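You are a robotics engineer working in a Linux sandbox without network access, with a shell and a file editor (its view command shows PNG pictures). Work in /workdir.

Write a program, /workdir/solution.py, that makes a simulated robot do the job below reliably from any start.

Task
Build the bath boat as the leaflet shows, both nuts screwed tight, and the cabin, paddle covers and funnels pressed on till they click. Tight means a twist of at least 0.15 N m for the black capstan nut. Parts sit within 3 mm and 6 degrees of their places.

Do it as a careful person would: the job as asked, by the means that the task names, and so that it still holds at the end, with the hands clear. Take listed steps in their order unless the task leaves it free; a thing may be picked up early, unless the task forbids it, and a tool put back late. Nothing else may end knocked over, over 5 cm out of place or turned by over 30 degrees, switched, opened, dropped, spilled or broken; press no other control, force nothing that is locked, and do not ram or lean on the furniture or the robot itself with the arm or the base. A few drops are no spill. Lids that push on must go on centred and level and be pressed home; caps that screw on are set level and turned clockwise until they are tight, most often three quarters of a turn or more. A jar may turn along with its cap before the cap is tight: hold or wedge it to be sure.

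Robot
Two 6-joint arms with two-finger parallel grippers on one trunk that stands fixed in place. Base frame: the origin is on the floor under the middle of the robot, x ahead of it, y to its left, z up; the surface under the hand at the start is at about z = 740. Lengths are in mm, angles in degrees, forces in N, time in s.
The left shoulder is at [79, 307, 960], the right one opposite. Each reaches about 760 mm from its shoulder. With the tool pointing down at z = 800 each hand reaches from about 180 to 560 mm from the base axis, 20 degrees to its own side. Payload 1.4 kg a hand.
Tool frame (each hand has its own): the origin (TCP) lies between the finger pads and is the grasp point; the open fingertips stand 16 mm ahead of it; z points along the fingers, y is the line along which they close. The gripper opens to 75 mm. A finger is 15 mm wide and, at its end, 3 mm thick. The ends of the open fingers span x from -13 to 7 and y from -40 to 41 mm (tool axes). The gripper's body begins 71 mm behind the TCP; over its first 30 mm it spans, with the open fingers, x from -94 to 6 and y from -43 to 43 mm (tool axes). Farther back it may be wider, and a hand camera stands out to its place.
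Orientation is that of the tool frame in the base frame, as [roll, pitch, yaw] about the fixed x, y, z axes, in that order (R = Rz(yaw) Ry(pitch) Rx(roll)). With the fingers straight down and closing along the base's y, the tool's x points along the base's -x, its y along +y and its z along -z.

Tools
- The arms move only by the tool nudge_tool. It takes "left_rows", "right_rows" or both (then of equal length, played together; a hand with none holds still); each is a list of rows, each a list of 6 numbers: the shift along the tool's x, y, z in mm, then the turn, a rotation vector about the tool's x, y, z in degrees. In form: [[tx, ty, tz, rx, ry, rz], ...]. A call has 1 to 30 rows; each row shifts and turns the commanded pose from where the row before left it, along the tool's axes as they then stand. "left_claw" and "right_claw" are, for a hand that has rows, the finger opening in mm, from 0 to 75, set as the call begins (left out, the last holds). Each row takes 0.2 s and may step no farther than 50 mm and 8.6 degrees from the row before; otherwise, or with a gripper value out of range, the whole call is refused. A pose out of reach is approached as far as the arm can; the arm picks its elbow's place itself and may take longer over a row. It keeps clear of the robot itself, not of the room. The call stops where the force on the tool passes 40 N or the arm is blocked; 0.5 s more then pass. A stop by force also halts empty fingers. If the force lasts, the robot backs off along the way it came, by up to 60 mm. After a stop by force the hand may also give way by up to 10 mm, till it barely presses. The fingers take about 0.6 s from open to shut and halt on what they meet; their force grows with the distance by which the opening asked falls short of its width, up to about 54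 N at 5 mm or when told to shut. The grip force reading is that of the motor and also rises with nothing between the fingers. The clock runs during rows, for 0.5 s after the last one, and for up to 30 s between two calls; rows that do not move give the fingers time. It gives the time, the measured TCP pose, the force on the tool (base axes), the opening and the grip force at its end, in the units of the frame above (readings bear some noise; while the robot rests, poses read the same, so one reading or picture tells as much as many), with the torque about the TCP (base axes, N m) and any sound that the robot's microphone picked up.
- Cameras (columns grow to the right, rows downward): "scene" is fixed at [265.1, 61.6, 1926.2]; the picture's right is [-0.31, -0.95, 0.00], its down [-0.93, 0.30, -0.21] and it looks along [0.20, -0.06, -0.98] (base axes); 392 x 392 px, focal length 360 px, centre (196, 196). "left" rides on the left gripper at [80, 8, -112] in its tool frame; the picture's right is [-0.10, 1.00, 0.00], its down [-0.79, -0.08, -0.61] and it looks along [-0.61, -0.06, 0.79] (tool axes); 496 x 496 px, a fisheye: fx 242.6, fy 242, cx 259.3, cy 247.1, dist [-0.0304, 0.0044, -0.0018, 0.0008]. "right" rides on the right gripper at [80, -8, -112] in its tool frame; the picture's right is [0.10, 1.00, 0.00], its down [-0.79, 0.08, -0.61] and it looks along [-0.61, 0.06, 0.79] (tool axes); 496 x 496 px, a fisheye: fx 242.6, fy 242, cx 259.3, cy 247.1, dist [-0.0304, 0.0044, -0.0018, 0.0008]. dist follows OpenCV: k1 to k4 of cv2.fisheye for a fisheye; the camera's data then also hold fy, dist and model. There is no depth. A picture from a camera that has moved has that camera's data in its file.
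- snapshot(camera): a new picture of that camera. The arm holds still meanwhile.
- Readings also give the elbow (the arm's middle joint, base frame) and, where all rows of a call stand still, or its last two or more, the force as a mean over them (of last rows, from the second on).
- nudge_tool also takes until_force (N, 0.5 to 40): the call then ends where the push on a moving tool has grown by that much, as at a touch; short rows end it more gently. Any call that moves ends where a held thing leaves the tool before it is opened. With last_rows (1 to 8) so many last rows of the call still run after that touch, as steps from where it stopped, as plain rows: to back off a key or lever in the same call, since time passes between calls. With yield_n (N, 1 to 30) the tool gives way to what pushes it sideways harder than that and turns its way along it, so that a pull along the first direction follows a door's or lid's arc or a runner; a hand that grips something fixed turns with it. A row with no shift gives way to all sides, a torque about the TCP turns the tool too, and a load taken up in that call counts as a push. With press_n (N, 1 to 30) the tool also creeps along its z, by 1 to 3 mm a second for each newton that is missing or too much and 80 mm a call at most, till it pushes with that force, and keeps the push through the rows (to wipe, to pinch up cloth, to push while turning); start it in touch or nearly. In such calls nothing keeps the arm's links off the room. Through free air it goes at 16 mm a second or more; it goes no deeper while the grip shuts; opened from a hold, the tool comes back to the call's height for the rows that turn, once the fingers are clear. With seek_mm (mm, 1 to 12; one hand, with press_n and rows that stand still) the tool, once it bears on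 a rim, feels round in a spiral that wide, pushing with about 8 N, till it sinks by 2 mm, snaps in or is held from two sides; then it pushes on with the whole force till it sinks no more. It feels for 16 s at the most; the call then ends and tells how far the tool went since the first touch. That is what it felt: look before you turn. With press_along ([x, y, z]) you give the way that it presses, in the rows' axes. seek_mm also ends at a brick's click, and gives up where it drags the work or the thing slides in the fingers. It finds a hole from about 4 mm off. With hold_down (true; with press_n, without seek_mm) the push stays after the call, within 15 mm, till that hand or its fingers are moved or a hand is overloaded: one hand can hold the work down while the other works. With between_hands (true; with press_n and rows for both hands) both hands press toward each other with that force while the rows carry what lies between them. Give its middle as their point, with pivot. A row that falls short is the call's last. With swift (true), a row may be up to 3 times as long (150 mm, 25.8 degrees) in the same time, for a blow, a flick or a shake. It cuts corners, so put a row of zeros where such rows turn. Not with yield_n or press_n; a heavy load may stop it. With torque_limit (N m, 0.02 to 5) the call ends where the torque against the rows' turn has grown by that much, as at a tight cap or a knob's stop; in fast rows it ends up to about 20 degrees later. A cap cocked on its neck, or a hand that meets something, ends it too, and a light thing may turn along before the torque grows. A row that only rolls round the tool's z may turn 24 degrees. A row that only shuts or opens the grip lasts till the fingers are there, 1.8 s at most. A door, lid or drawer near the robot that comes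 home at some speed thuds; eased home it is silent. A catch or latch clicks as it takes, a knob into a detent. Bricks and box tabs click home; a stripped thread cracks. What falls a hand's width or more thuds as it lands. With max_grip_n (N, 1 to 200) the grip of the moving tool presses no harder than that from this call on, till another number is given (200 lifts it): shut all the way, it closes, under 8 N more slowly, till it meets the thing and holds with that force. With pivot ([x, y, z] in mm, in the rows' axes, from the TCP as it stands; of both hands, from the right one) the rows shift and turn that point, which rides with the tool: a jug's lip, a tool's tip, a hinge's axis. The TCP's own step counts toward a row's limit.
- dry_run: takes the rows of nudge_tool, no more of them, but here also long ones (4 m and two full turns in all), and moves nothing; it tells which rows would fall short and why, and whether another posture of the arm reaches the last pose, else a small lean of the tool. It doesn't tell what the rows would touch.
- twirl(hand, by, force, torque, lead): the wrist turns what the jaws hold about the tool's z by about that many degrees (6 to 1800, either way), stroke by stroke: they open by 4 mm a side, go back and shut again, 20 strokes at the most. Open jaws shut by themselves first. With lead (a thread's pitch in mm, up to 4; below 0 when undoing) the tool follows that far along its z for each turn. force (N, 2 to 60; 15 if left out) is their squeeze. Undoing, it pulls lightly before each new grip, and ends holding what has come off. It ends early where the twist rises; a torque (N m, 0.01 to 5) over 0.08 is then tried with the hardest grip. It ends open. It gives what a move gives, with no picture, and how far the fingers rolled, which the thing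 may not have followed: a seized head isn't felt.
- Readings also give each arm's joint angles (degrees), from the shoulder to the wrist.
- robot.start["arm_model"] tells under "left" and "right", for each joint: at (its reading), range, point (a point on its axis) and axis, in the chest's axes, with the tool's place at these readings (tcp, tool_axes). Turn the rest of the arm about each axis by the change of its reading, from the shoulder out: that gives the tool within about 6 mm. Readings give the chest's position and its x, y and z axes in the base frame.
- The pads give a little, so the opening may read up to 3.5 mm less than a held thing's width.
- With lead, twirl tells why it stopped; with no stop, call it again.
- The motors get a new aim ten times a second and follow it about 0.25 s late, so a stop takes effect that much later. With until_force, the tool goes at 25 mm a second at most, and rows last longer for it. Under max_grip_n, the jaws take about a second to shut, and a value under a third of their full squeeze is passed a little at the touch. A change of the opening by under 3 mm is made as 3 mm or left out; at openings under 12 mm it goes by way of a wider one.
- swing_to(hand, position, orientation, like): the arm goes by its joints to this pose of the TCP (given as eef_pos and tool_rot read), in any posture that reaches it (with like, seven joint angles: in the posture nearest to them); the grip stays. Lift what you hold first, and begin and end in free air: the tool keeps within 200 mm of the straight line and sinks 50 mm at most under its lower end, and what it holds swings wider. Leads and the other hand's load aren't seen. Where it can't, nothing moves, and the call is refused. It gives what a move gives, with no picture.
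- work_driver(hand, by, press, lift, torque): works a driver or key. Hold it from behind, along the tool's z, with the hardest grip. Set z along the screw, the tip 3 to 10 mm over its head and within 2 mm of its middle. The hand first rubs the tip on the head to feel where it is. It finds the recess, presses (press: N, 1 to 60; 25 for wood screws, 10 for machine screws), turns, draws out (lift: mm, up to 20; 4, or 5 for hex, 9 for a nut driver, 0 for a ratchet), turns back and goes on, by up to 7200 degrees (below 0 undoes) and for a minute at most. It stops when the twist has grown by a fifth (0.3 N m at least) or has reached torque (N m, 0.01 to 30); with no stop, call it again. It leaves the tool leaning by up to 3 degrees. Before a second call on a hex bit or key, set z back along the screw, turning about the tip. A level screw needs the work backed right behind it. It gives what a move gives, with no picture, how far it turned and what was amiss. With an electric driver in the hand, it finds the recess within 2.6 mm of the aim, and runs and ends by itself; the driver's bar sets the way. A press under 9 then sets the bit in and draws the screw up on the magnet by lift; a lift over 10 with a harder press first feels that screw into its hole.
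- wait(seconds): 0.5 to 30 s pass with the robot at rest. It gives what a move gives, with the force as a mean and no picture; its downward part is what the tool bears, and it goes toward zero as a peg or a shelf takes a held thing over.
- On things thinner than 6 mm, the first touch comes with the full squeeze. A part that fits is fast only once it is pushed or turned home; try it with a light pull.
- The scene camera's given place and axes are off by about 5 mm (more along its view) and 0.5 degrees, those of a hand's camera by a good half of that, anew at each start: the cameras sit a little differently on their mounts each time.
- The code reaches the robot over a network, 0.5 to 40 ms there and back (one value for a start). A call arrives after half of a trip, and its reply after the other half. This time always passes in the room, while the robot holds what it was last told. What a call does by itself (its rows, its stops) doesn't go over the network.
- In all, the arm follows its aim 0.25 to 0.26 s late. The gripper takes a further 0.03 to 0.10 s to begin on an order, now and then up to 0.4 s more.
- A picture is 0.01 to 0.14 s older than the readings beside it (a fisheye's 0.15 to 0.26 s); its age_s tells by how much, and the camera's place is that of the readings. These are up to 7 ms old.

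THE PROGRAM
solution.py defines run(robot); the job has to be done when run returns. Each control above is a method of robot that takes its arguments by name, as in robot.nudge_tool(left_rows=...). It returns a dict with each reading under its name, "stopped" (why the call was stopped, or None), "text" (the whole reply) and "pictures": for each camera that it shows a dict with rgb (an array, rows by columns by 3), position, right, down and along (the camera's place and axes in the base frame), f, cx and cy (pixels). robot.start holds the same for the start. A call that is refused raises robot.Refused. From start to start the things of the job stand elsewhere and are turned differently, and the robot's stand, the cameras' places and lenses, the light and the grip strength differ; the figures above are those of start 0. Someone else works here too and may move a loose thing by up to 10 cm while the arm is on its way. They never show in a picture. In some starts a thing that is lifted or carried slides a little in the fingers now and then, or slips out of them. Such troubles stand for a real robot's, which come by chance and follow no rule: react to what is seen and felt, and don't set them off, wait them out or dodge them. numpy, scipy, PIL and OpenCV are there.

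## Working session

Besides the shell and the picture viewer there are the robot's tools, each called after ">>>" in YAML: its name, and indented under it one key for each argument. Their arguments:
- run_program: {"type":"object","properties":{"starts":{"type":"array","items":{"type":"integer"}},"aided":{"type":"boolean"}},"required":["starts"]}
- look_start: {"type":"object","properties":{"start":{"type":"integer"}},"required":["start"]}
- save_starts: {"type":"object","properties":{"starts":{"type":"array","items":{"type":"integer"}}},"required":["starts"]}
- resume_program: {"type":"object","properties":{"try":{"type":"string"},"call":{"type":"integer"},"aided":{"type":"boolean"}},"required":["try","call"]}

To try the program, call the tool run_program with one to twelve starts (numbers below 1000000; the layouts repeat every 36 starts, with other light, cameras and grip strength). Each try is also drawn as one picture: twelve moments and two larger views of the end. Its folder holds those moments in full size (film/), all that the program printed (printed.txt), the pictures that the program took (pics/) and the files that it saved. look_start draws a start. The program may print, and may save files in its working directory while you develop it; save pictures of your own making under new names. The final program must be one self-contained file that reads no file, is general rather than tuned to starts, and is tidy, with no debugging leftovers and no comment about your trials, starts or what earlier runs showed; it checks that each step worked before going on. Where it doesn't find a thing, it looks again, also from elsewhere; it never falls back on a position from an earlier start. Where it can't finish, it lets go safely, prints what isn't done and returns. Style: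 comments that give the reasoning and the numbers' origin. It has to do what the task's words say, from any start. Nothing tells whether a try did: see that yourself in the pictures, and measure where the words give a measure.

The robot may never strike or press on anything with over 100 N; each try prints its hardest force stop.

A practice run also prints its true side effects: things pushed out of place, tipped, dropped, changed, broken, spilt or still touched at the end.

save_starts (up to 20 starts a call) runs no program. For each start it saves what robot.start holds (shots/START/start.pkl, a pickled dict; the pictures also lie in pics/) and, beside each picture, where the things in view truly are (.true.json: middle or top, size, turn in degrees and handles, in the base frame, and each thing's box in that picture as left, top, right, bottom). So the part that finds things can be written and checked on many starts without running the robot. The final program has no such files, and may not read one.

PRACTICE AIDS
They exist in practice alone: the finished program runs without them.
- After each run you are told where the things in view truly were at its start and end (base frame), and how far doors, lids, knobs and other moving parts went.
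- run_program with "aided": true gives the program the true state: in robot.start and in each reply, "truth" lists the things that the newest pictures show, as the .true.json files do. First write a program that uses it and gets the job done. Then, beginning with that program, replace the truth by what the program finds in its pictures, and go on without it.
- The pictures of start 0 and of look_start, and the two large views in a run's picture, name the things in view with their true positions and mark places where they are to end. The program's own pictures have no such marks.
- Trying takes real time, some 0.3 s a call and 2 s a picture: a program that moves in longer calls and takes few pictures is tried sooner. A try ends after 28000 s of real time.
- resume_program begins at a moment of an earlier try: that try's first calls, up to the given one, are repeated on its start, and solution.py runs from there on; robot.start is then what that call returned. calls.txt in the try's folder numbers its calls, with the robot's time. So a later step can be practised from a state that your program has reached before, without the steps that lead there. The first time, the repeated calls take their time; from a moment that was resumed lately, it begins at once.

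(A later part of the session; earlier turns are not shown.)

```bash
cd /workdir && cat src/d_arm.py src/e_world.py
```

```text
from a_geometry import *

# ----------------------------------------------------------------------- arm
# Link lengths and joint ranges are those of robot.start["arm_model"]. The joints are yaw, shoulder,
# elbow, wrist pitch, wrist yaw and roll, with the right arm's signs for both arms.

UPPER_ARM, FOREARM, CRANK, WRIST = 264.0, 252.2, 13.76, 74.0
WRIST_TO_TCP = np.array([44.0, 0.0, 166.0])
DOWN = np.diag([-1.0, 1.0, -1.0])
# Inside the ranges by some degrees; the elbow also keeps off straight, and off folding the hand onto the arm.
LOWEST, HIGHEST = np.array([-100, -40, 30, -85, 8, -115]), np.array([100, 112, 148, 85, 172, 115])
STIFFNESS = np.array([1.4, 1.4, 1.4, 0.175, 0.175, 0.175])   # N m per degree: the readings while pressing
DEAD_BAND = np.array([0.17, 0.75, 0.6, 0.65, 0.55, 0.35])   # degrees by which friction holds each joint back
YAW_PLAY = 0.17   # degrees by which the arm trails its yaw motor, as the hand's camera shows
PARKED = np.array([0.0, -8, 95, 80, 90, 0])


class Setback(Exception):
    """A step didn't come out as planned; the caller looks again and starts it anew."""


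class Arm:
    """One arm. Joint readings are called q; pose() and the moves use true poses, by way of the calibration."""

    def __init__(self, robot, side):
        self.robot, self.side, self.sign = robot, side, 1 if side == 'left' else -1
        model, chest = robot.start['arm_model'][side], np.array(robot.start['chest position'])
        self.shoulder = chest + [model['point'][0][0], model['point'][0][1], model['point'][1][2]]
        # Six joint offsets, then the sag of the links in degrees per 100 mm of lever; the World refines them.
        self.calibration = np.array([0, 0, 0, 0, 0, 0, 0.1, 0.3, 0.4, 0.8, 1.2])
        self.base = np.array([0, 0, 0, 0, -0.9, 0.0])   # the twist by which the whole arm stands off, at the shoulder
        self.wobble = np.zeros(6)   # what the calibration leaves unexplained at the present pose
        self.lag = np.array([[0.3, 0.7, 0.5, 0.55, 0.45, 0.3]] * 2)   # friction's dead band, backward and forward
        self.play, self.travelled, self.clicks = 0.0, 0.0, 0
        self.held, self.pinch, self.span, self.planned = None, None, None, None
        self.aimed, self.failed = None, []   # the pose at which it works now, and those at which that went wrong
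        self.q = self.inverse(self.read_pose(robot.start))
        self.read(robot.start)
        self.command = self.q
        picture = robot.start['pictures'][side]
        axes = Rotation.from_matrix(np.c_[picture['right'], picture['down'], picture['along']]).as_matrix()
        self.mount = inv(self.read_pose(robot.start)) @ frame(axes, picture['position'])

    # ---- kinematics

    def chain(self, q):
        """The tool's pose, and a point on and the direction of each joint's axis."""
        Z, pitch = about(2, q[..., 0]), q[..., 1] + q[..., 2] + q[..., 3]
        points = [self.shoulder + 0 * Z[..., 0], self.shoulder + 20 * Z[..., 0]]
        for length, angle in ((UPPER_ARM, q[..., 1]), (FOREARM, q[..., 1] + q[..., 2] - CRANK), (WRIST, pitch)):
            points.append(points[-1] + length * (Z @ about(1, angle))[..., 2])
        wrist = Z @ about(1, pitch)
        R = wrist @ about(0, q[..., 4] - 90) @ about(2, q[..., 5])
        axes = [Z[..., 2], Z[..., 1], Z[..., 1], Z[..., 1], wrist[..., 0], R[..., 2]]
        return frame(R, points[-1] + R @ WRIST_TO_TCP), np.stack(points + points[-1:], -2), np.stack(axes, -2)

    def forward(self, q):
        return self.chain(q)[0]

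    def inverse(self, T):
        """Joints for a pose or a stack of poses. Out of reach, the elbow comes out straight."""
        R = T[..., :3, :3]
        W = T[..., :3, 3] - R @ WRIST_TO_TCP - self.shoulder
        yaw = np.arctan2(W[..., 1], W[..., 0]) / RAD
        R = about(2, -yaw) @ R
        pitch = np.arctan2(R[..., 0, 2], R[..., 2, 2]) % (2 * np.pi)
        out, up = np.hypot(W[..., 0], W[..., 1]) - 20 - WRIST * np.sin(pitch), W[..., 2] - WRIST * np.cos(pitch)
        bend = np.arccos(np.clip((out ** 2 + up ** 2 - UPPER_ARM ** 2 - FOREARM ** 2) / (2 * UPPER_ARM * FOREARM), -1, 1))
        shoulder = (np.arctan2(out, up) - np.arctan2(FOREARM * np.sin(bend), UPPER_ARM + FOREARM * np.cos(bend))) / RAD
        elbow = bend / RAD + CRANK
        return np.stack([yaw, shoulder, elbow, pitch / RAD - shoulder - elbow, 90 - np.arcsin(R[..., 1, 2].clip(-1, 1)) / RAD,
                         np.arctan2(R[..., 1, 0], R[..., 1, 1]) / RAD], -1)

    def jacobian(self, q, point=None):
        """The twist of the TCP (or of a point that rides with the tool) per degree of each joint."""
        T, points, axes = self.chain(q)
        return np.vstack([cross(axes, (T[:3, 3] if point is None else point) - points).T * RAD, axes.T])

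    def error_terms(self, q):
        """The matrix that turns the calibration into true minus read joint angles."""
        T, points, axes = self.chain(q)
        hand = T[..., :3, 3] - T[..., :3, :3] @ [44.0, 0, 120]
        moments = -cross(axes, hand[..., None, :] - points)[..., 2] / 100
        terms = np.zeros(q.shape + (11,))
        terms[..., :6] = np.eye(6)
        terms[..., 1, 7] = UPPER_ARM * np.sin(q[..., 1] * RAD) / 100
        for joint, column in ((1, 6), (2, 8), (3, 9), (4, 10)):
            terms[..., joint, column] = moments[..., joint]
        return terms

    def true_joints(self, q):
        return q + self.error_terms(q) @ self.calibration

    def footing(self):
        return twisted(shift(*self.shoulder), self.base) @ shift(*-self.shoulder)

    def pose_at(self, q):
        return self.footing() @ self.forward(self.true_joints(q))

    def joints_for(self, T):
        """The readings at which the tool truly is at T."""
        true = self.inverse(inv(self.footing()) @ T)
        q = true - self.error_terms(true) @ self.calibration
        return true - self.error_terms(q) @ self.calibration

    @staticmethod
    def margin(q):
        return np.minimum(q - LOWEST, HIGHEST - q).min(-1)

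    def pose(self):
        return twisted(self.pose_at(self.q + self.play * np.eye(6)[0]), self.wobble)

    # ---- calls

    def read_pose(self, reply):
        return frame(Rotation.from_euler('xyz', reply[self.side + '_tool_rot'], degrees=True).as_matrix(),
                     reply[self.side + '_eef_pos'])

    def read(self, reply):
        q = self.inverse(self.read_pose(reply))
        self.play = np.clip(self.play - (q - self.q)[0], -YAW_PLAY, YAW_PLAY)
        self.travelled += np.abs(q - self.q).max()
        self.q, self.opening, self.reply = q, reply[self.side + '_grip_width'], reply
        self.clicks += any(word in str(reply.get('heard')) for word in ('snap', 'click'))
        self.force = np.array(reply.get(self.side + '_mean force', reply[self.side + '_force']))
        self.torque = reply[self.side + '_torque']

    def swing(self, q):
        """Go by the joints. This sets the commanded pose outright, so it also brings my copy of it in step."""
        T = self.forward(q)
        try:
            self.read(self.robot.swing_to(hand=self.side, position=T[:3, 3].tolist(),
                                          orientation=Rotation.from_matrix(T[:3, :3]).as_euler('xyz', degrees=True).tolist()))
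        except self.robot.Refused:
            return
        self.command = self.q if self.reply['stopped'] else q

    def follow(self, path, claw=None, speed=1.0, rest=2, **options):
        """Lead the command through a list of joint angles. Raises Setback if the robot cuts the call short.

        The arm trails by 0.25 s and a picture is as old again, so the last rows stand still.
        """
        steps = [self.command]
        for q in list(path) + list(path[-1:]) * rest:
            a, n = steps[-1], 1
            while True:
                part = a + (q - a) * np.linspace(0, 1, n + 1)[:, None]
                T = self.forward(part)
                far = np.linalg.norm(np.diff(T[:, :3, 3], axis=0), axis=1).max() / 48
                turned = np.arccos(np.clip(((T[1:, :3, :3] * T[:-1, :3, :3]).sum((1, 2)).min() - 1) / 2, -1, 1)) / RAD / 8.3
                if max(far, turned) <= speed:
                    break
                n = max(n + 1, int(n * max(far, turned) / speed))
            steps += list(part[1:])
        T = self.forward(np.array(steps))
        rows = [np.r_[D[:3, 3], rotvec(D)].tolist() for D in (inv(a) @ b for a, b in zip(T, T[1:]))]
        if claw is not None:
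            options[self.side + '_claw'] = float(np.clip(claw, 0, 75))
        for i in range(0, len(rows), 30):
            self.read(self.robot.nudge_tool(**{self.side + '_rows': rows[i:i + 30]}, **options))
            self.command = steps[min(i + 30, len(rows))]
            if self.reply['stopped']:
                self.command = self.q
                raise Setback(self.reply['stopped'])
            if 'as far as the arm can' in self.reply['text']:
                self.command = self.q
                self.swing(self.q)
                raise Setback('the arm fell short')
            if self.held and self.opening < 1.5:
                raise Setback(f'the {self.held.name} slipped out of the fingers')
        lead = self.command - self.q
        if np.abs(np.array(steps)[:, 0] - self.q[0]).max() > 2:   # after a long way the last direction decides
            self.play = -YAW_PLAY * np.clip(lead[0] / 0.15, -1, 1)

    def spring(self, q, force):
        """By how much the command must lead the joints for the fingertips to press straight down.

        A command that merely went deeper would push sideways as well, since the wrist is the softest.
        """
        return self.jacobian(q, apply(self.forward(q), (0, 0, 16)))[2] / RAD * -force / 1000 / STIFFNESS

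    def push(self, start, force):
        """Wind up to a force, from the command at which the tool touched."""
        self.follow(list(np.linspace(self.command, start + self.spring(self.q, force), 5)[1:]))

    def grip(self, opening, **options):
        self.follow([self.command], claw=opening, rest=1, **options)

    # ---- moves

    def aim(self, T):
        """Like joints_for, but allowing for the wobble and the yaw's play: for goals close by."""
        q = self.joints_for(twisted(T, -self.wobble))
        way = q[0] - self.q[0] - self.play
        q[0] -= self.play if abs(way) < 0.04 else -YAW_PLAY * np.sign(way)
        return q

    def step_to(self, T, point=None, slack=0.15, learn=True, **options):
        """One straight move. Each joint that has to move is led by its dead band; the others are left alone."""
        here = self.pose()
        twist = twist_to(here, T)
        n = int(max(np.linalg.norm(twist[:3]) / 12, np.linalg.norm(twist[3:]) / 4)) + 1
        path = [self.aim(twisted(here, twist * (i + 1) / n)) for i in range(n)]
        if self.margin(np.array(path)).min() < -3:
            raise Setback('out of reach')
        worth = np.maximum(np.linalg.norm(self.jacobian(self.q, point)[:3], axis=0), 1.5)   # mm per degree
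        start, before, lead, commands = self.q, self.q, self.command - self.q, []
        for q in path:
            moves = np.abs(q - before) * worth > slack
            lead = np.where(moves, np.where(q > before, self.lag[1], -self.lag[0]), lead)
            before = np.where(moves, q, before)
            commands.append(before + lead)
        self.follow(commands, **options)
        if learn:   # a joint that was told to move ends at the edge of its dead band
            for j in np.flatnonzero(before != start):
                way = int(lead[j] > 0)
                seen = (self.command - self.q)[j] * np.sign(lead[j])
                self.lag[way, j] = np.clip(0.25 * self.lag[way, j] + 0.75 * seen, 0.1, 1.5)

    def come_down(self, T, lead=None):
        """Rise, and come down onto T with every joint dragged along at the edge of its dead band.

        lead is by how much the command was ahead of the joints after the last such stroke. Returns the new lead,
        and the way that each joint went.
        """
        q, above = (self.joints_for(twisted(raised(T, height), -self.wobble)) for height in (0, 6))
        way = np.where(np.abs(q - above) > 0.1, np.sign(q - above), [1, 1, 1, -1, -1, 1])
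        q[0], above[0] = q[0] + YAW_PLAY * way[0], above[0] + YAW_PLAY * way[0]
        lead = way * DEAD_BAND if lead is None else lead
        top = above + lead - way * (2 * DEAD_BAND + 0.7)
        self.follow([top] * 2 + list(np.linspace(top, above + lead, 4)[1:]) + list(np.linspace(above, q, 4)[1:] + lead))
        self.play = -YAW_PLAY * way[0]
        return self.command - self.q, way

    def go_on(self, drop, way):
        """Carry a stroke on downward. Joints that have no part in that get slack, so that they stay."""
        change = self.inverse(raised(self.forward(self.true_joints(self.q)), -drop)) - self.true_joints(self.q)
        slack = np.where(np.abs(change) < 0.1, -way * DEAD_BAND, 0)
        self.follow(list(self.command + slack + np.outer([1 / 3, 2 / 3, 1], change)))

    def sweep(self, T, angle=0.0, force=0.0, **options):
        """Go straight to T, turning by an angle about the vertical on the way, and pressing down till the end."""
        start = self.pose()
        twist = twist_to(start, frame(rot(-angle * UP) @ T[:3, :3], T[:3, 3]))
        path = self.joints_for(np.array([
            twisted(twisted(start, k * twist - self.wobble), np.r_[0, 0, 0, k * angle * UP])
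            for k in np.linspace(0, 1, int(max(abs(angle) / 7.5, np.linalg.norm(twist[:3]) / 6)) + 2)]))
        lead, commands = 0.0, [self.command] * (2 if 'claw' in options else 0)
        for before, q in zip(path, path[1:]):
            lead = np.where(np.abs(q - before) > 0.05, np.sign(q - before) * DEAD_BAND, lead)
            commands.append(q + lead + self.spring(q, force))
        self.follow(commands + [path[-1] + lead], rest=1, **options)

    def settle(self, T, tolerance=1.0, point=(0, 0, 10), turn_tolerance=1.0, tries=5):
        """Bring the tool to T, judged at a point given in the tool's frame."""
        goal = apply(T, point)
        for _ in range(tries):
            here = self.pose()
            miss = apply(here, point) - goal
            if (np.linalg.norm(miss * [1, 1, 0.6]) < tolerance
                    and np.linalg.norm(twist_to(here, T)[3:]) < turn_tolerance):
                return
            self.step_to(T, goal, slack=0.4 * tolerance)
from b_parts import *
from c_vision import *
from d_arm import *

# --------------------------------------------------------------------- world


class World:
    """A Kalman filter over the arms' calibration and the poses of all things.

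    Every outline that is fitted in a picture refines the thing's pose and the arm's calibration
    together. The state is kept in the arms and things themselves; here lives its covariance.
    """

    WOBBLE = np.array([0.9, 0.9, 0.8, 0.2, 0.2, 0.2])        # what the arm model leaves over
    FIT_ERROR = np.array([0.15, 0.15, 0.4, 0.35, 0.35, 0.2])  # what blur and shading do to a fit, camera axes

    def __init__(self, robot, things):
        self.robot, self.things = robot, things
        self.arms = [Arm(robot, side) for side in ('left', 'right')]
        spread = []
        for arm in self.arms:   # per arm: calibration, base, camera mount, wobble
            arm.states = np.split(len(spread) + np.arange(29), [11, 17, 23])
            spread += [1.5, 1.5, 1.5, 2.5, 2.5, 3.5, 0.2, 0.3, 0.3, 0.4, 0.5, 6, 6, 1, 0.4, 0.4, 0,
                       2.5, 2.5, 2.5, 0.2, 0.2, 0.2, *self.WOBBLE]
        for thing in things:
            thing.states = len(spread) + np.arange(6)
            spread += [0.0] * 6
        self.P = np.diag(np.square(spread))
        self.fingers, self.table = {}, {'left': TABLE_RGB, 'right': TABLE_RGB}

    # ---- bookkeeping

    def place(self, thing, T, spread, holder=None, pivot=None):
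        """Set a thing's pose afresh, with the spread of its twist."""
        thing.T, thing.holder = T, holder
        self.P[thing.states] = self.P[:, thing.states] = 0
        self.loosen(thing, spread, pivot)

    def loosen(self, thing, spread, pivot=None):
        """Allow for a twist about the pivot, or about the thing's middle."""
        G = lever(thing.T[:3, 3] - (apply(thing.T, thing.shape.middle) if pivot is None else pivot)) * spread
        self.P[np.ix_(thing.states, thing.states)] += G @ G.T

    def tie(self, thing, base, T, spread):
        """Set a thing's pose to one that shares the errors of the thing it sits on."""
        thing.T, thing.holder = T, None
        G = lever(T[:3, 3] - base.T[:3, 3])
        self.P[thing.states] = G @ self.P[base.states]
        self.P[:, thing.states] = self.P[:, base.states] @ G.T
        self.loosen(thing, spread)

    def sliding(self, things, mm, degrees):
        """The covariance of these things having slid as one: on the table, or between the fingers."""
        first, G = things[0], np.zeros((len(self.P), 6))
        pivot = first.holder.pinch if first.holder else first.middle()
        spread = np.repeat([mm, degrees], 3) * ([1, 0.1, 1, 0.15, 1, 0.15] if first.holder else [1, 1, 0, 0, 0, 1])
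        for thing in things:
            G[thing.states] = lever(thing.T[:3, 3] - pivot) * spread
        return G @ G.T

    def jostle(self, things, mm, degrees):
        self.P += self.sliding(things, mm, degrees)

    def correct(self, change):
        for arm in self.arms:
            calibration, base, mount, wobble = (change[states] for states in arm.states)
            arm.calibration, arm.base, arm.wobble = arm.calibration + calibration, arm.base + base, arm.wobble + wobble
            arm.mount = twisted(arm.mount, mount)
        for thing in self.things:
            if thing.T is not None:
                thing.T = twisted(thing.T, change[thing.states])

    # ---- seeing

    def look(self, arm):
        picture = Picture(self.robot.snapshot(camera=arm.side)['pictures'][arm.side], self.table[arm.side])
        self.table[arm.side] = picture.table
        opening = round(arm.opening)
        if opening not in self.fingers:
            self.fingers[opening] = hand_shapes(opening)
        picture.arm, picture.fingers, picture.q, picture.play = arm, self.fingers[opening], arm.q, arm.play
        self.renew_wobble(arm)
        picture.T = arm.pose() @ arm.mount
        return picture

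    def renew_wobble(self, arm):
        """The wobble is forgotten over some five degrees of joint travel."""
        kept, states = min(np.exp(-arm.travelled / 5), 0.95), arm.states[3]
        arm.wobble, arm.travelled = arm.wobble * kept, 0.0
        self.P[states] *= kept
        self.P[:, states] *= kept
        self.P[states, states] += (1 - kept ** 2) * self.WOBBLE ** 2

    def review(self, pictures, things):
        """Go through earlier pictures again, as if the arms stood where they took them."""
        now = [(arm.q, arm.play) for arm in self.arms]
        for picture in pictures:
            arm = picture.arm
            arm.q, arm.play, arm.travelled = picture.q, picture.play, np.inf
            self.renew_wobble(arm)
            picture.T = arm.pose() @ arm.mount
            for thing in things:
                self.observe(picture, thing)
        for arm, stand in zip(self.arms, now):
            (arm.q, arm.play), arm.travelled = stand, np.inf
            self.renew_wobble(arm)

    def bodies(self, picture, without=None):
        """All that may hide something in a picture, with poses in the camera's frame."""
        tool, base = inv(picture.arm.mount), inv(picture.T)
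        return [(picture.fingers, tool), (HAND_BODY, tool)] + [
            (thing.shape, base @ thing.pose()) for thing in self.things if thing.T is not None and thing is not without]

    def sensitivity(self, arm, thing, T):
        """How the pose T of a thing in the arm's camera changes with the state. No thing: the fingers."""
        H, tool, to_camera = np.zeros((6, len(self.P))), arm.pose(), inv(arm.mount)
        place = apply(arm.mount, T[:3, 3])
        calibration, base, mount, wobble = arm.states
        H[:, mount] = -both(to_camera) @ lever(place - arm.mount[:3, 3])
        if thing is not None and thing.holder is arm:
            H[:, thing.states] = both(to_camera)
        elif thing is not None:
            H[:, thing.states] = both(to_camera @ inv(tool))
            H[:, wobble] = -H[:, thing.states] @ lever(tool[:3, :3] @ place)
            H[:, base] = H[:, wobble] @ lever(tool[:3, 3] - arm.shoulder)
            H[:, calibration] = H[:, wobble] @ arm.jacobian(arm.true_joints(arm.q)) @ arm.error_terms(arm.q)
        return H

    def doubt(self, picture, T):
        """The covariance of where a known pose T appears in the picture, as far as it is due to the arm."""
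        probe = self.things[0]
        H = self.sensitivity(picture.arm, probe, inv(picture.T) @ T)
        H[:, probe.states] = 0
        return H @ self.P @ H.T + np.diag(self.FIT_ERROR ** 2)

    def observe(self, picture, thing=None, enough=0.5, upsets=()):
        """Fit a thing (or the fingers) in the newest picture and learn from it. Returns the fit, if it is good.

        upsets are the covariances of mishaps; one is believed only if it makes for a clearly better fit.
        """
        arm = picture.arm
        if thing is None:
            shape, T, others = picture.fingers, inv(arm.mount), [(HAND_BODY, inv(arm.mount))]
        else:
            shape, T, others = thing.shape, inv(picture.T) @ thing.pose(), self.bodies(picture, thing)
        H, options = self.sensitivity(arm, thing, T), []
        for k, upset in enumerate((0, *upsets)):
            S = H @ (self.P + upset) @ H.T + np.diag(self.FIT_ERROR ** 2)
            fit = search_pose(picture, shape, T, S, others)
            options.append((fit.score + 0.5 * fit.support - 0.1 * k, fit, S, self.P + upset))
            if fit.score > 0.7 and fit.support > 0.55:
                break
        _, fit, S, P = max(options, key=lambda option: option[0])
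        self.last = fit
        if fit.score < enough or fit.support < 0.4 * enough or fit.length < 25:
            return None
        prior = np.linalg.inv(S)
        gain = P @ H.T @ prior
        self.correct(gain @ twist_to(T, fit.T))
        P = P - gain @ (S - np.linalg.inv(prior + fit.information)) @ gain.T
        self.P = (P + P.T) / 2
        picture.T = arm.pose() @ arm.mount
        return fit
```

```bash
cd /workdir && cat src/g_motion.py src/h_plan.py
```

```text
from f_search import *

# -------------------------------------------------------------------- motion

SHELF = 145     # the hand keeps this far ahead, off the shelf under the robot's chest
CELL, CORNER, GRID = 2.0, np.array([100.0, -760.0]), (400, 760)   # the map of the table


def finger_points():
    """Points all over the shut fingers, closest together near their tips."""
    z = np.array([16, 13, 10, 6, 2, -3, -8, -14, -20, -27, -34, -41, -49, -57, -68.0])
    sections = np.array(FINGER)[::-1]
    back, front, thick = (np.interp(z, sections[:, 0], sections[:, k]) for k in (1, 2, 3))
    return np.vstack([np.c_[back + a * (front - back), side * (0.01 + b * thick), z]
                      for side in (1, -1) for a in (0, 0.33, 0.67, 1) for b in (0, 1)])


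def body_points():
    """Points on the gripper's body and on its camera, which stands out by 15 mm beyond its lens."""
    def skin(low, high, step):
        grid = np.stack(np.meshgrid(*[np.linspace(a, b, int((b - a) / step) + 2) for a, b in zip(low, high)]), -1).reshape(-1, 3)
        return grid[((grid == low) | (grid == high)).any(1)]
    camera = apply(shift(80, 0, -112) @ turn(y=-37.7), skin((-17, -28, -25), (17, 28, 5), 20))
    return np.vstack([skin((-94, -46, -205), (8, 46, -71), 30), camera])


FINGER_POINTS, BODY_POINTS = finger_points(), body_points()


def fingers_at(T, opening):
    """The fingers' points for a stack of poses, with one opening or one for each."""
    spread = np.sign(FINGER_POINTS[:, 1:2]) * np.reshape(opening, (-1, 1, 1)) / 2
    return apply(T, FINGER_POINTS) + spread * T[:, None, :3, 1]


def cells(points):
    index = np.rint((points[..., :2] - CORNER) / CELL).astype(int)
    return np.clip(index[..., 0], 0, GRID[0] - 1), np.clip(index[..., 1], 0, GRID[1] - 1)


def grown(image, mm):
    size = 2 * int(mm / CELL) + 1
    return cv2.dilate(image, cv2.getStructuringElement(cv2.MORPH_ELLIPSE, (size, size)))


def convex_region(points):
    mask = np.zeros(GRID, np.uint8)
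    return cv2.fillConvexPoly(mask, cv2.convexHull(np.stack(cells(points)[::-1], -1).astype(np.int32)), 1)


def depth_in(mask):
    """How far each cell lies inside a region, in mm."""
    return CELL * cv2.distanceTransform(mask.astype(np.uint8), cv2.DIST_L2, 5)


class Relief:
    """The heights of these things over the table's map; endless outside the room."""

    def __init__(self, things, room):
        self.height = np.full(GRID, TABLE_Z, np.float32)
        for thing in things:
            i, j = cells(apply(thing.T, thing.shape.corners))
            i, j = np.mgrid[i.min():i.max() + 1, j.min():j.max() + 1].reshape(2, -1)
            eye, R = thing.middle() + 1e5 * UP, thing.T[:3, :3]
            rays = unit(np.c_[CORNER + CELL * np.c_[i, j], 0 * i + TABLE_Z] - eye)
            top = eye[2] + rays[:, 2] * thing.shape.cast(apply(inv(thing.T), eye), rays @ R, UP @ R)[0]
            self.height[i, j] = np.maximum(self.height[i, j], top)
        self.room, self.grown = room, {mm: grown(self.height, mm) for mm in (2, 6, 14)}

    def over(self, points, margin):
        """The least height of each set of points over whatever lies within the margin beside them."""
        return (points[..., 2] - self.grown[margin][cells(points)]).min(-1)

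    def admits(self, arm, T):
        """For a stack of poses: whether the gripper's body is clear of things, walls and the other hand."""
        points = apply(T, BODY_POINTS)
        inside = self.room[cells(points)] & (points[..., 0] > SHELF) & (arm.sign * points[..., 1] > -260)
        return inside.all(-1) & (self.over(points, 14) > 5)


def travel(arm, relief, goal, claw=None):
    """Go to a pose: up as far as the things along the way call for, across by the joints, and down."""
    start, end = arm.q, arm.joints_for(goal)
    count = int(np.abs((end - start) * [1, 1, 1, 1, 1, 0.6]).max() / 3.5) + 2
    T = arm.pose_at(np.linspace(start, end, count))
    points = [apply(T, BODY_POINTS), fingers_at(T, arm.opening)]
    if arm.held:
        points.append(apply(T @ arm.held.T, np.vstack([arm.held.shape.skeleton, arm.held.shape.corners])))
    points = np.concatenate(points, axis=1)
    lowest, lack = points[..., 2].min(1), 20 - relief.over(points, 14)
    lift = np.maximum((lowest + lack).max() - lowest, 0) * (lack.max() > 0)
    T[1:-1, 0, 3] += np.maximum(SHELF + 60 - points[1:-1, :, 0].min(1), 0)

    def upright(pose, height):
        return [raised(pose, h) for h in np.linspace(0, height, int(height / 20) + 2)]
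    poses = upright(T[0], lift[0])[1:] + [raised(*pair) for pair in zip(T[1:-1], lift[1:-1])] + upright(T[-1], lift[-1])[::-1]
    arm.follow(np.clip(arm.joints_for(np.array(poses)), LOWEST, HIGHEST), claw, speed=0.7 if arm.held else 1.0)


def viewpoints(arm, target, distance, count=800):
    """Tool poses from which the camera sees the target from that distance, just beyond the fingertips."""
    pitch, side, roll = np.random.default_rng(0).uniform((130, -30, -100), (200, 30, 100), (count, 3)).T
    R = about(2, heading(target - arm.shoulder) + 0 * roll) @ about(1, pitch) @ about(0, side) @ about(2, roll)
    T = frame(R, target - R @ apply(arm.mount, distance * unit([0, -0.4, 1])))
    return T[arm.margin(arm.joints_for(T)) > 4]
from g_motion import *

# ------------------------------------------------------------------ planning

BACK_OFF = 50.0    # the hand comes and goes along its fingers over this length
REGRASP = 3.0      # the cost of taking a part once more; a lean of 45 degrees costs 1


class Grips:
    """All the ways to hold a thing: the tool's poses in the thing's frame, the pinches, and what each costs."""

    def __init__(self, thing):
        rows, shape = [], thing.shape
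        # Where the pinch lies on the pads: how far behind their tips, how far aside, and the cost of that.
        seats = [(8, 0, 0), (5, 0, 0.3), (2.5, 0, 0.8)]
        if (shape.high - shape.low).min() < 12:   # on a flat thing, leaning fingers only get a corner down to it
            seats += [(2.5, 3.5, 1.2), (2.5, -3.5, 1.2)]
        approach = frame(None, np.outer(np.arange(-1, 30, 2.5), -UP))
        for middle, axis, width, cost in thing.pinches:
            closing, first = np.eye(3)[axis], -np.eye(3)[0 if axis == 2 else 2]
            signs = (1, -1) if thing.folds == 1 or axis == 2 or any(middle[:2]) else (1,)   # symmetry gives the rest
            angles = (0,) if axis == 2 and not thing.folds else range(0, 360, 5 if thing.name == 'rudder' else 10)
            for sign, angle, (depth, aside, extra) in product(signs, angles, seats):
                along = rot(angle * closing) @ first
                T = frame(np.c_[np.cross(sign * closing, along), sign * closing, along], middle) @ shift(aside, 0, depth - 16)
                body = np.abs(apply(T, BODY_POINTS) - shape.middle) - (shape.high - shape.low) / 2
                if body.max(1).min() > 10 and (shape.material(fingers_at(T @ approach, width + 2).reshape(-1, 3)) == UNKNOWN).all():
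                    rows.append((T, middle, width, cost + extra))
        self.poses, self.middles, self.widths, self.costs = (np.array(column) for column in zip(*rows))


def hold_costs(arm, relief, T, opening):
    """What it costs to work at each of a stack of tool poses: infinite where it can't be done."""
    cost, opening = np.full(len(T), np.inf), np.minimum(opening + np.zeros(len(T)), 75)
    lean = np.arccos(np.clip(-T[:, 2, 2], -1, 1)) / RAD
    tips = T[:, 2, 3] + 16 * T[:, 2, 2] - 6 * np.abs(T[:, 2, 0]) - (opening / 2 + 3) * np.abs(T[:, 2, 1])
    k = np.flatnonzero((lean < np.where(opening > 0, 55, 63)) & (tips > TABLE_Z + 0.8))
    back = T[k] @ shift(z=-BACK_OFF)
    joints = arm.joints_for(np.stack([T[k], back, raised(T[k], 45)]))
    margin = arm.margin(joints).min(0)
    k, back, margin = k[margin > 3], back[margin > 3], margin[margin > 3]
    free = relief.admits(arm, T[k]) & relief.admits(arm, back)
    k, back, margin = k[free], back[free], margin[free]
    points = np.concatenate([fingers_at(pose, opening[k]) for pose in (T[k], (T[k] + back) / 2, back)], axis=1)
    sight = unit(T[k, :3, :3] @ (arm.mount[:3, 3] - [0, 0, 16]))[:, 2]   # the steeper the view, the better it aims
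    cost[k] = ((lean[k] / 45) ** 2 + 2 * np.maximum(1 - margin / 20, 0) ** 2 + 2 * (1 - sight) ** 2
               + 0.6 * (relief.over(points, 6) < 0.8) + np.where(relief.over(points, 2) < 0.8, np.inf, 0))
    cost[k] += 0.7 * (relief.over(apply(T[k], np.linspace((18, 0, 0), arm.mount[:3, 3], 20)), 6) < 0)   # the view is blocked
    # Within 200 mm of the trunk the robot often refuses a pose.
    cost[k] += (np.maximum(210 - np.minimum(apply(back, BODY_POINTS)[..., 0].min(1), T[k, 0, 3] - 20), 0) / 30) ** 2
    for F in arm.failed:   # within 40 mm and 25 degrees
        cost += 2 * ((np.linalg.norm(T[:, :3, 3] - F[:3, 3], axis=1) < 40) & ((T[:, :3, :3] * F[:3, :3]).sum((1, 2)) > 2.81))
    return cost


def stop_costs(arm, relief, thing, grips, poses, play=14):
    """For each pose of a thing and each grip: the cost at the best of the poses that look the same, and which that is."""
    T = (poses[:, None] @ thing.symmetries)[:, :, None] @ grips.poses
    opening = np.broadcast_to(grips.widths + play, T.shape[:3]).ravel()
    cost = hold_costs(arm, relief, T.reshape(-1, 4, 4), opening).reshape(T.shape[:3])
    return cost.min(1), cost.argmin(1)


class Table:
    """What is known of the table: the room that the hands may use, and the ground that parts may be laid on."""

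    def __init__(self, world, pictures):
        self.world = world
        things = [thing for thing in world.things if thing.T is not None]
        corners = np.vstack([apply(thing.T, thing.shape.corners) for thing in things])
        # The walls look like the table, so they aren't seen. No part lies nearer to one than 95 mm.
        self.room = grown(convex_region(np.vstack([corners] + [arm.shoulder for arm in world.arms])), 80) > 0
        i, j = np.mgrid[2:GRID[0]:4, 2:GRID[1]:4]
        points = np.stack([CORNER[0] + CELL * i, CORNER[1] + CELL * j, 0 * i + TABLE_Z], -1).reshape(-1, 3)
        votes, count = np.zeros((2, len(points)))
        for picture in pictures:
            P = apply(inv(picture.T), points)
            pixels, distance = picture.project(P), np.linalg.norm(P, axis=1)
            k = np.flatnonzero(picture.shows(pixels) & (distance < 600))
            k = k[~np.isfinite(cast_scene(world.bodies(picture), unit(P[k]))[0])]
            lit = picture.sample(pixels[k], picture.raw).mean(-1) > 0.72 * picture.table.mean()   # the floor is darker
            votes[k] += lit * picture.sample(pixels[k], picture.likeness(TABLE)) / distance[k] ** 2
            count[k] += 1 / distance[k] ** 2
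        bare, other = (np.kron(x.reshape(i.shape), np.ones((4, 4))) > 0 for x in (votes > 0.5 * count, votes < 0.5 * count))
        covered = grown((Relief(things, self.room).height > TABLE_Z).astype(np.uint8), 24) > 0
        ground = bare | (convex_region(corners) > 0) & (covered | ~other)
        ground = cv2.morphologyEx(ground.astype(np.uint8), cv2.MORPH_CLOSE, np.ones((13, 13)))
        self.ground = (ground > 0) & (depth_in(self.room) > 40)
        self.reserved = np.zeros(GRID, bool)   # where the boat is to be built

    def relief(self, without=None):
        return Relief([thing for thing in self.world.things
                       if thing.T is not None and not thing.holder and thing is not without], self.room)

    def stages(self, thing, relief, fineness):
        """Poses in which a thing can be laid down, at roomy places within easy reach."""
        space = depth_in(self.ground & ~self.reserved & (relief.height <= TABLE_Z))
        turned = np.array([turn(z=yaw) @ rest for rest in thing.rests for yaw in
                           np.arange(0, 360 if thing.folds or rest[2, 2] < 0.99 else 1, 15 if thing.shape.radius > 100 else 30 / fineness)])
        outlines = apply(turned, thing.shape.skeleton)[..., :2]
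        i, j = np.nonzero(space[::6, ::6] > 20)
        places = CORNER + 6 * CELL * np.c_[i, j]
        gaps = np.array([space[cells(place + outlines)].min(1) for place in places]).reshape(len(places), len(turned))
        far = np.array([np.linalg.norm(places - arm.shoulder[:2], axis=1) for arm in self.world.arms])
        cost = (np.abs(far.min(0) - 370) + 0.3 * far.max(0)) / 100 - np.minimum(gaps, 45).mean(1) / 15
        chosen, poses = [], []
        for k in np.argsort(cost):
            apart = (np.linalg.norm(places[chosen] - places[k], axis=1) > 55 / fineness).all()
            if apart and gaps[k].max() > 12 and len(chosen) < 22 * fineness ** 2.5:
                chosen.append(k)
                poses += list(shift(*places[k], TABLE_Z) @ turned[gaps[k] > 12])
        return np.array(poses).reshape(-1, 4, 4)

    def touches(self, arm, spot, most_lean):
        """Poses in which the lowest corner of the shut fingertips touches a spot."""
        lean, side, roll = np.mgrid[-15:most_lean + 1:5, -15:16:5, -105:106:15].reshape(3, -1)
        R = about(2, heading(spot - arm.shoulder)) @ about(1, 180 - lean) @ about(0, side) @ about(2, roll)
        corner = np.clip(-8 * R[:, 2], -1, 1) * [6, 2.7, 16]
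        return frame(R, spot - (R * corner[:, None]).sum(-1))

    def tow(self, thing):
        """For a thing that no hand can take: an arm, its touch on the thing's top, and the way to slide it to a better place."""
        relief, outline = self.relief(without=thing), apply(thing.T, thing.shape.skeleton)
        spot = apply(thing.T, thing.pinches[0][0])
        spot[2] = Relief([thing], self.room).grown[2][cells(spot)]
        space, ground, best = depth_in(relief.height <= TABLE_Z), depth_in(self.ground), (np.inf,)
        for arm in self.world.arms:
            T = self.touches(arm, spot, 60)
            first = hold_costs(arm, self.relief(), raised(T, 6), 0)
            T, first = T[np.argsort(first)[:60]], np.sort(first)[:60]
            for angle, length in product(range(0, 360, 15), (50, 80, 110, 140)):
                way = length * about(2, angle)[:, 0]
                gaps = [space[cells(outline + k * way)].min() for k in np.linspace(0.2, 1, 12)]
                cost = (first + hold_costs(arm, relief, shift(*way) @ raised(T, 6), 0) + 8 * np.mean(np.less(gaps, 5))
                        + abs(np.linalg.norm((spot + way - arm.shoulder)[:2]) - 400) / 25 - min(gaps[-1], 40) / 20
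                        + max(20 - ground[cells(spot + way)], 0))
                if cost.min() < best[0]:
                    best = cost.min(), arm, inv(thing.T) @ T[np.argmin(cost)], way
        if np.isinf(best[0]):
            raise Setback(f'no hand gets at the {thing.name}')
        return best[1:]

    def berth(self, hull, fixed):
        """Where to build the boat, and what lies in the way there.

        The nuts need an upright hand, which reaches about 460 mm from its shoulder; leaning, it reaches 600 with ease.
        """
        others = [thing for thing in self.world.things if thing is not hull and thing.T is not None]
        distances = [depth_in(Relief([thing], self.room).height <= TABLE_Z) for thing in others]
        support = depth_in(self.ground)
        x, y = np.mgrid[-184:151:8, -32:33:8].reshape(2, -1)
        body = np.c_[x, y, 0 * x][(np.abs(y) < np.interp(x, [-151, -150, 85, 150], [9, 37, 37, 2]))]
        envelope = np.vstack([body] + [(x, y, 0) for x in (-40, -25, -10, 5, 20) for y in (-56, -44, 44, 56)])
        x, y, yaw = np.mgrid[370:501:8, -108:109:12, -30:31:6].reshape(3, -1)
        T = frame(about(2, yaw + 90 * np.sign(hull.T[1, 0])), np.c_[x, y, 0 * x + TABLE_Z])
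        T = np.concatenate([hull.T[None], T])
        moved = np.arange(len(T)) > 0
        points = apply(T, [(x, 0, 0) for x in (*POSTS, -10, -166, 112)])[..., :2]
        left, right = (np.linalg.norm(points - arm.shoulder[:2], axis=2) for arm in self.world.arms)

        def excess(value, limit, scale):
            return (np.maximum(value - limit, 0) / scale) ** 2
        cost = (excess(np.minimum(left, right)[:, :2], 405, 22).sum(1) + excess(np.maximum(left, right)[:, 2], 440, 70)
                + excess(right[:, 3:], 560, 50).sum(1) + excess(-points[..., 0].min(1), -330, 25) + 2.0 * moved
                + excess(-points[:, 2, 0], -392, 10) + excess(-points[:, 3, 0], -375, 12)
                + excess(-support[cells(apply(T, body))].min(1), -22, 6) * moved)
        gaps = np.array([distance[cells(apply(T, envelope))].min(1) for distance in distances])
        blocking = gaps < np.where(moved, 20, 10)
        cost += np.array([50 if thing in fixed else 1.5 for thing in others]) @ blocking
        best = np.argmin(cost)
        self.reserved = grown(convex_region(apply(T[best], envelope)), 24) > 0
        return T[best] if best else None, [thing for thing, blocks in zip(others, blocking[:, best]) if blocks and thing not in fixed]


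class Route:
    """The cheapest way for a thing to its goal, with either arm, laying it down and taking it anew where that pays.

    Without a goal, any free place on the table will do.
    """

    def __init__(self, table, thing, grips, goal=None):
        self.thing, self.grips, self.goal = thing, grips, goal
        self.arms, self.relief = table.world.arms, table.relief(without=thing)
        self.stages, self.onward = np.zeros((0, 4, 4)), np.zeros(0)
        # The cost that remains once an arm holds the thing by a grip
        self.remaining = np.array([self.goal_costs(arm, grips)[0] for arm in self.arms])
        for fineness, enough in ((1, -1 if thing.holder else REGRASP + 1.5), (2, 30)):
            if (self.best_stop() if thing.holder else self.first_hold()).cost < enough:
                break
            self.stages = table.stages(thing, self.relief, fineness)
            cost = np.array([self.stage_costs(arm, grips)[0] for arm in self.arms])   # by arm, stage and grip
            for _ in range(3):
                self.onward = (cost + (grips.costs + self.remaining)[:, None]).min((0, 2)) + REGRASP
                self.onward = self.onward if goal is not None else np.zeros(len(self.stages))
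                self.remaining = np.minimum(self.remaining, (cost + self.onward[:, None]).min(1, initial=np.inf))

    def goal_costs(self, arm, grips):
        if self.goal is None:
            return np.full((2, len(grips.poses)), np.inf)
        cost, symmetry = stop_costs(arm, self.relief, self.thing, grips, self.goal[None], 8)
        return 1.5 * cost[0] + grips.costs, symmetry[0]

    def stage_costs(self, arm, grips):
        parts = [stop_costs(arm, self.relief, self.thing, grips, poses) for poses in
                 np.array_split(self.stages, 1 + len(self.stages) * len(self.thing.symmetries) * len(grips.poses) // 4000)]
        return [np.concatenate(column) for column in zip(*parts)]

    def first_hold(self):
        """The cheapest way to take the thing where it lies.

        At the edge of the reach the hand can't choose its heading, so a small thing may be taken askew.
        """
        thing, best = self.thing, SimpleNamespace(cost=np.inf)
        for skew in (0, 12, -12, 24, -24, 36, -36) if thing.shape.radius < 60 else (0,):
            T = shift(*thing.middle()) @ turn(z=skew) @ shift(*-thing.middle()) @ thing.T
            for arm, remaining in zip(self.arms, self.remaining):
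                cost, symmetry = stop_costs(arm, self.relief, thing, self.grips, T[None], 14 + abs(skew) / 3)
                total = cost[0] + self.grips.costs + remaining + (3 + abs(skew) / 8 if skew else 0)
                k = np.argmin(total)
                if total[k] < best.cost:
                    S = thing.symmetries[symmetry[0, k]]
                    best = SimpleNamespace(cost=total[k], arm=arm, pose=S @ self.grips.poses[k], skew=skew,
                                           middle=apply(S, self.grips.middles[k]), width=self.grips.widths[k])
        return best

    def best_stop(self):
        """For the thing as it is held now: the pose to bring it to, and the symmetry if that is its goal."""
        thing, arm, best = self.thing, self.thing.holder, SimpleNamespace(cost=np.inf)
        slid = np.abs(twist_to(arm.planned.pose, inv(thing.T))) > [3, 3, 3, 6, 6, 6]   # the plan's margins allow for less
        held = SimpleNamespace(poses=(inv(thing.T) if slid.any() else arm.planned.pose)[None],
                               widths=np.array([arm.planned.width]), costs=np.zeros(1))
        (cost,), (k,) = self.goal_costs(arm, held)
        if cost < best.cost:
            best = SimpleNamespace(cost=cost, pose=self.goal @ thing.symmetries[k], symmetry=thing.symmetries[k])
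        if len(self.stages):
            costs, symmetries = (column[:, 0] for column in self.stage_costs(arm, held))
            k = np.argmin(costs + self.onward)
            if costs[k] + self.onward[k] < best.cost:
                best = SimpleNamespace(cost=costs[k] + self.onward[k], pose=self.stages[k] @ thing.symmetries[symmetries[k]], symmetry=None)
        return best
```

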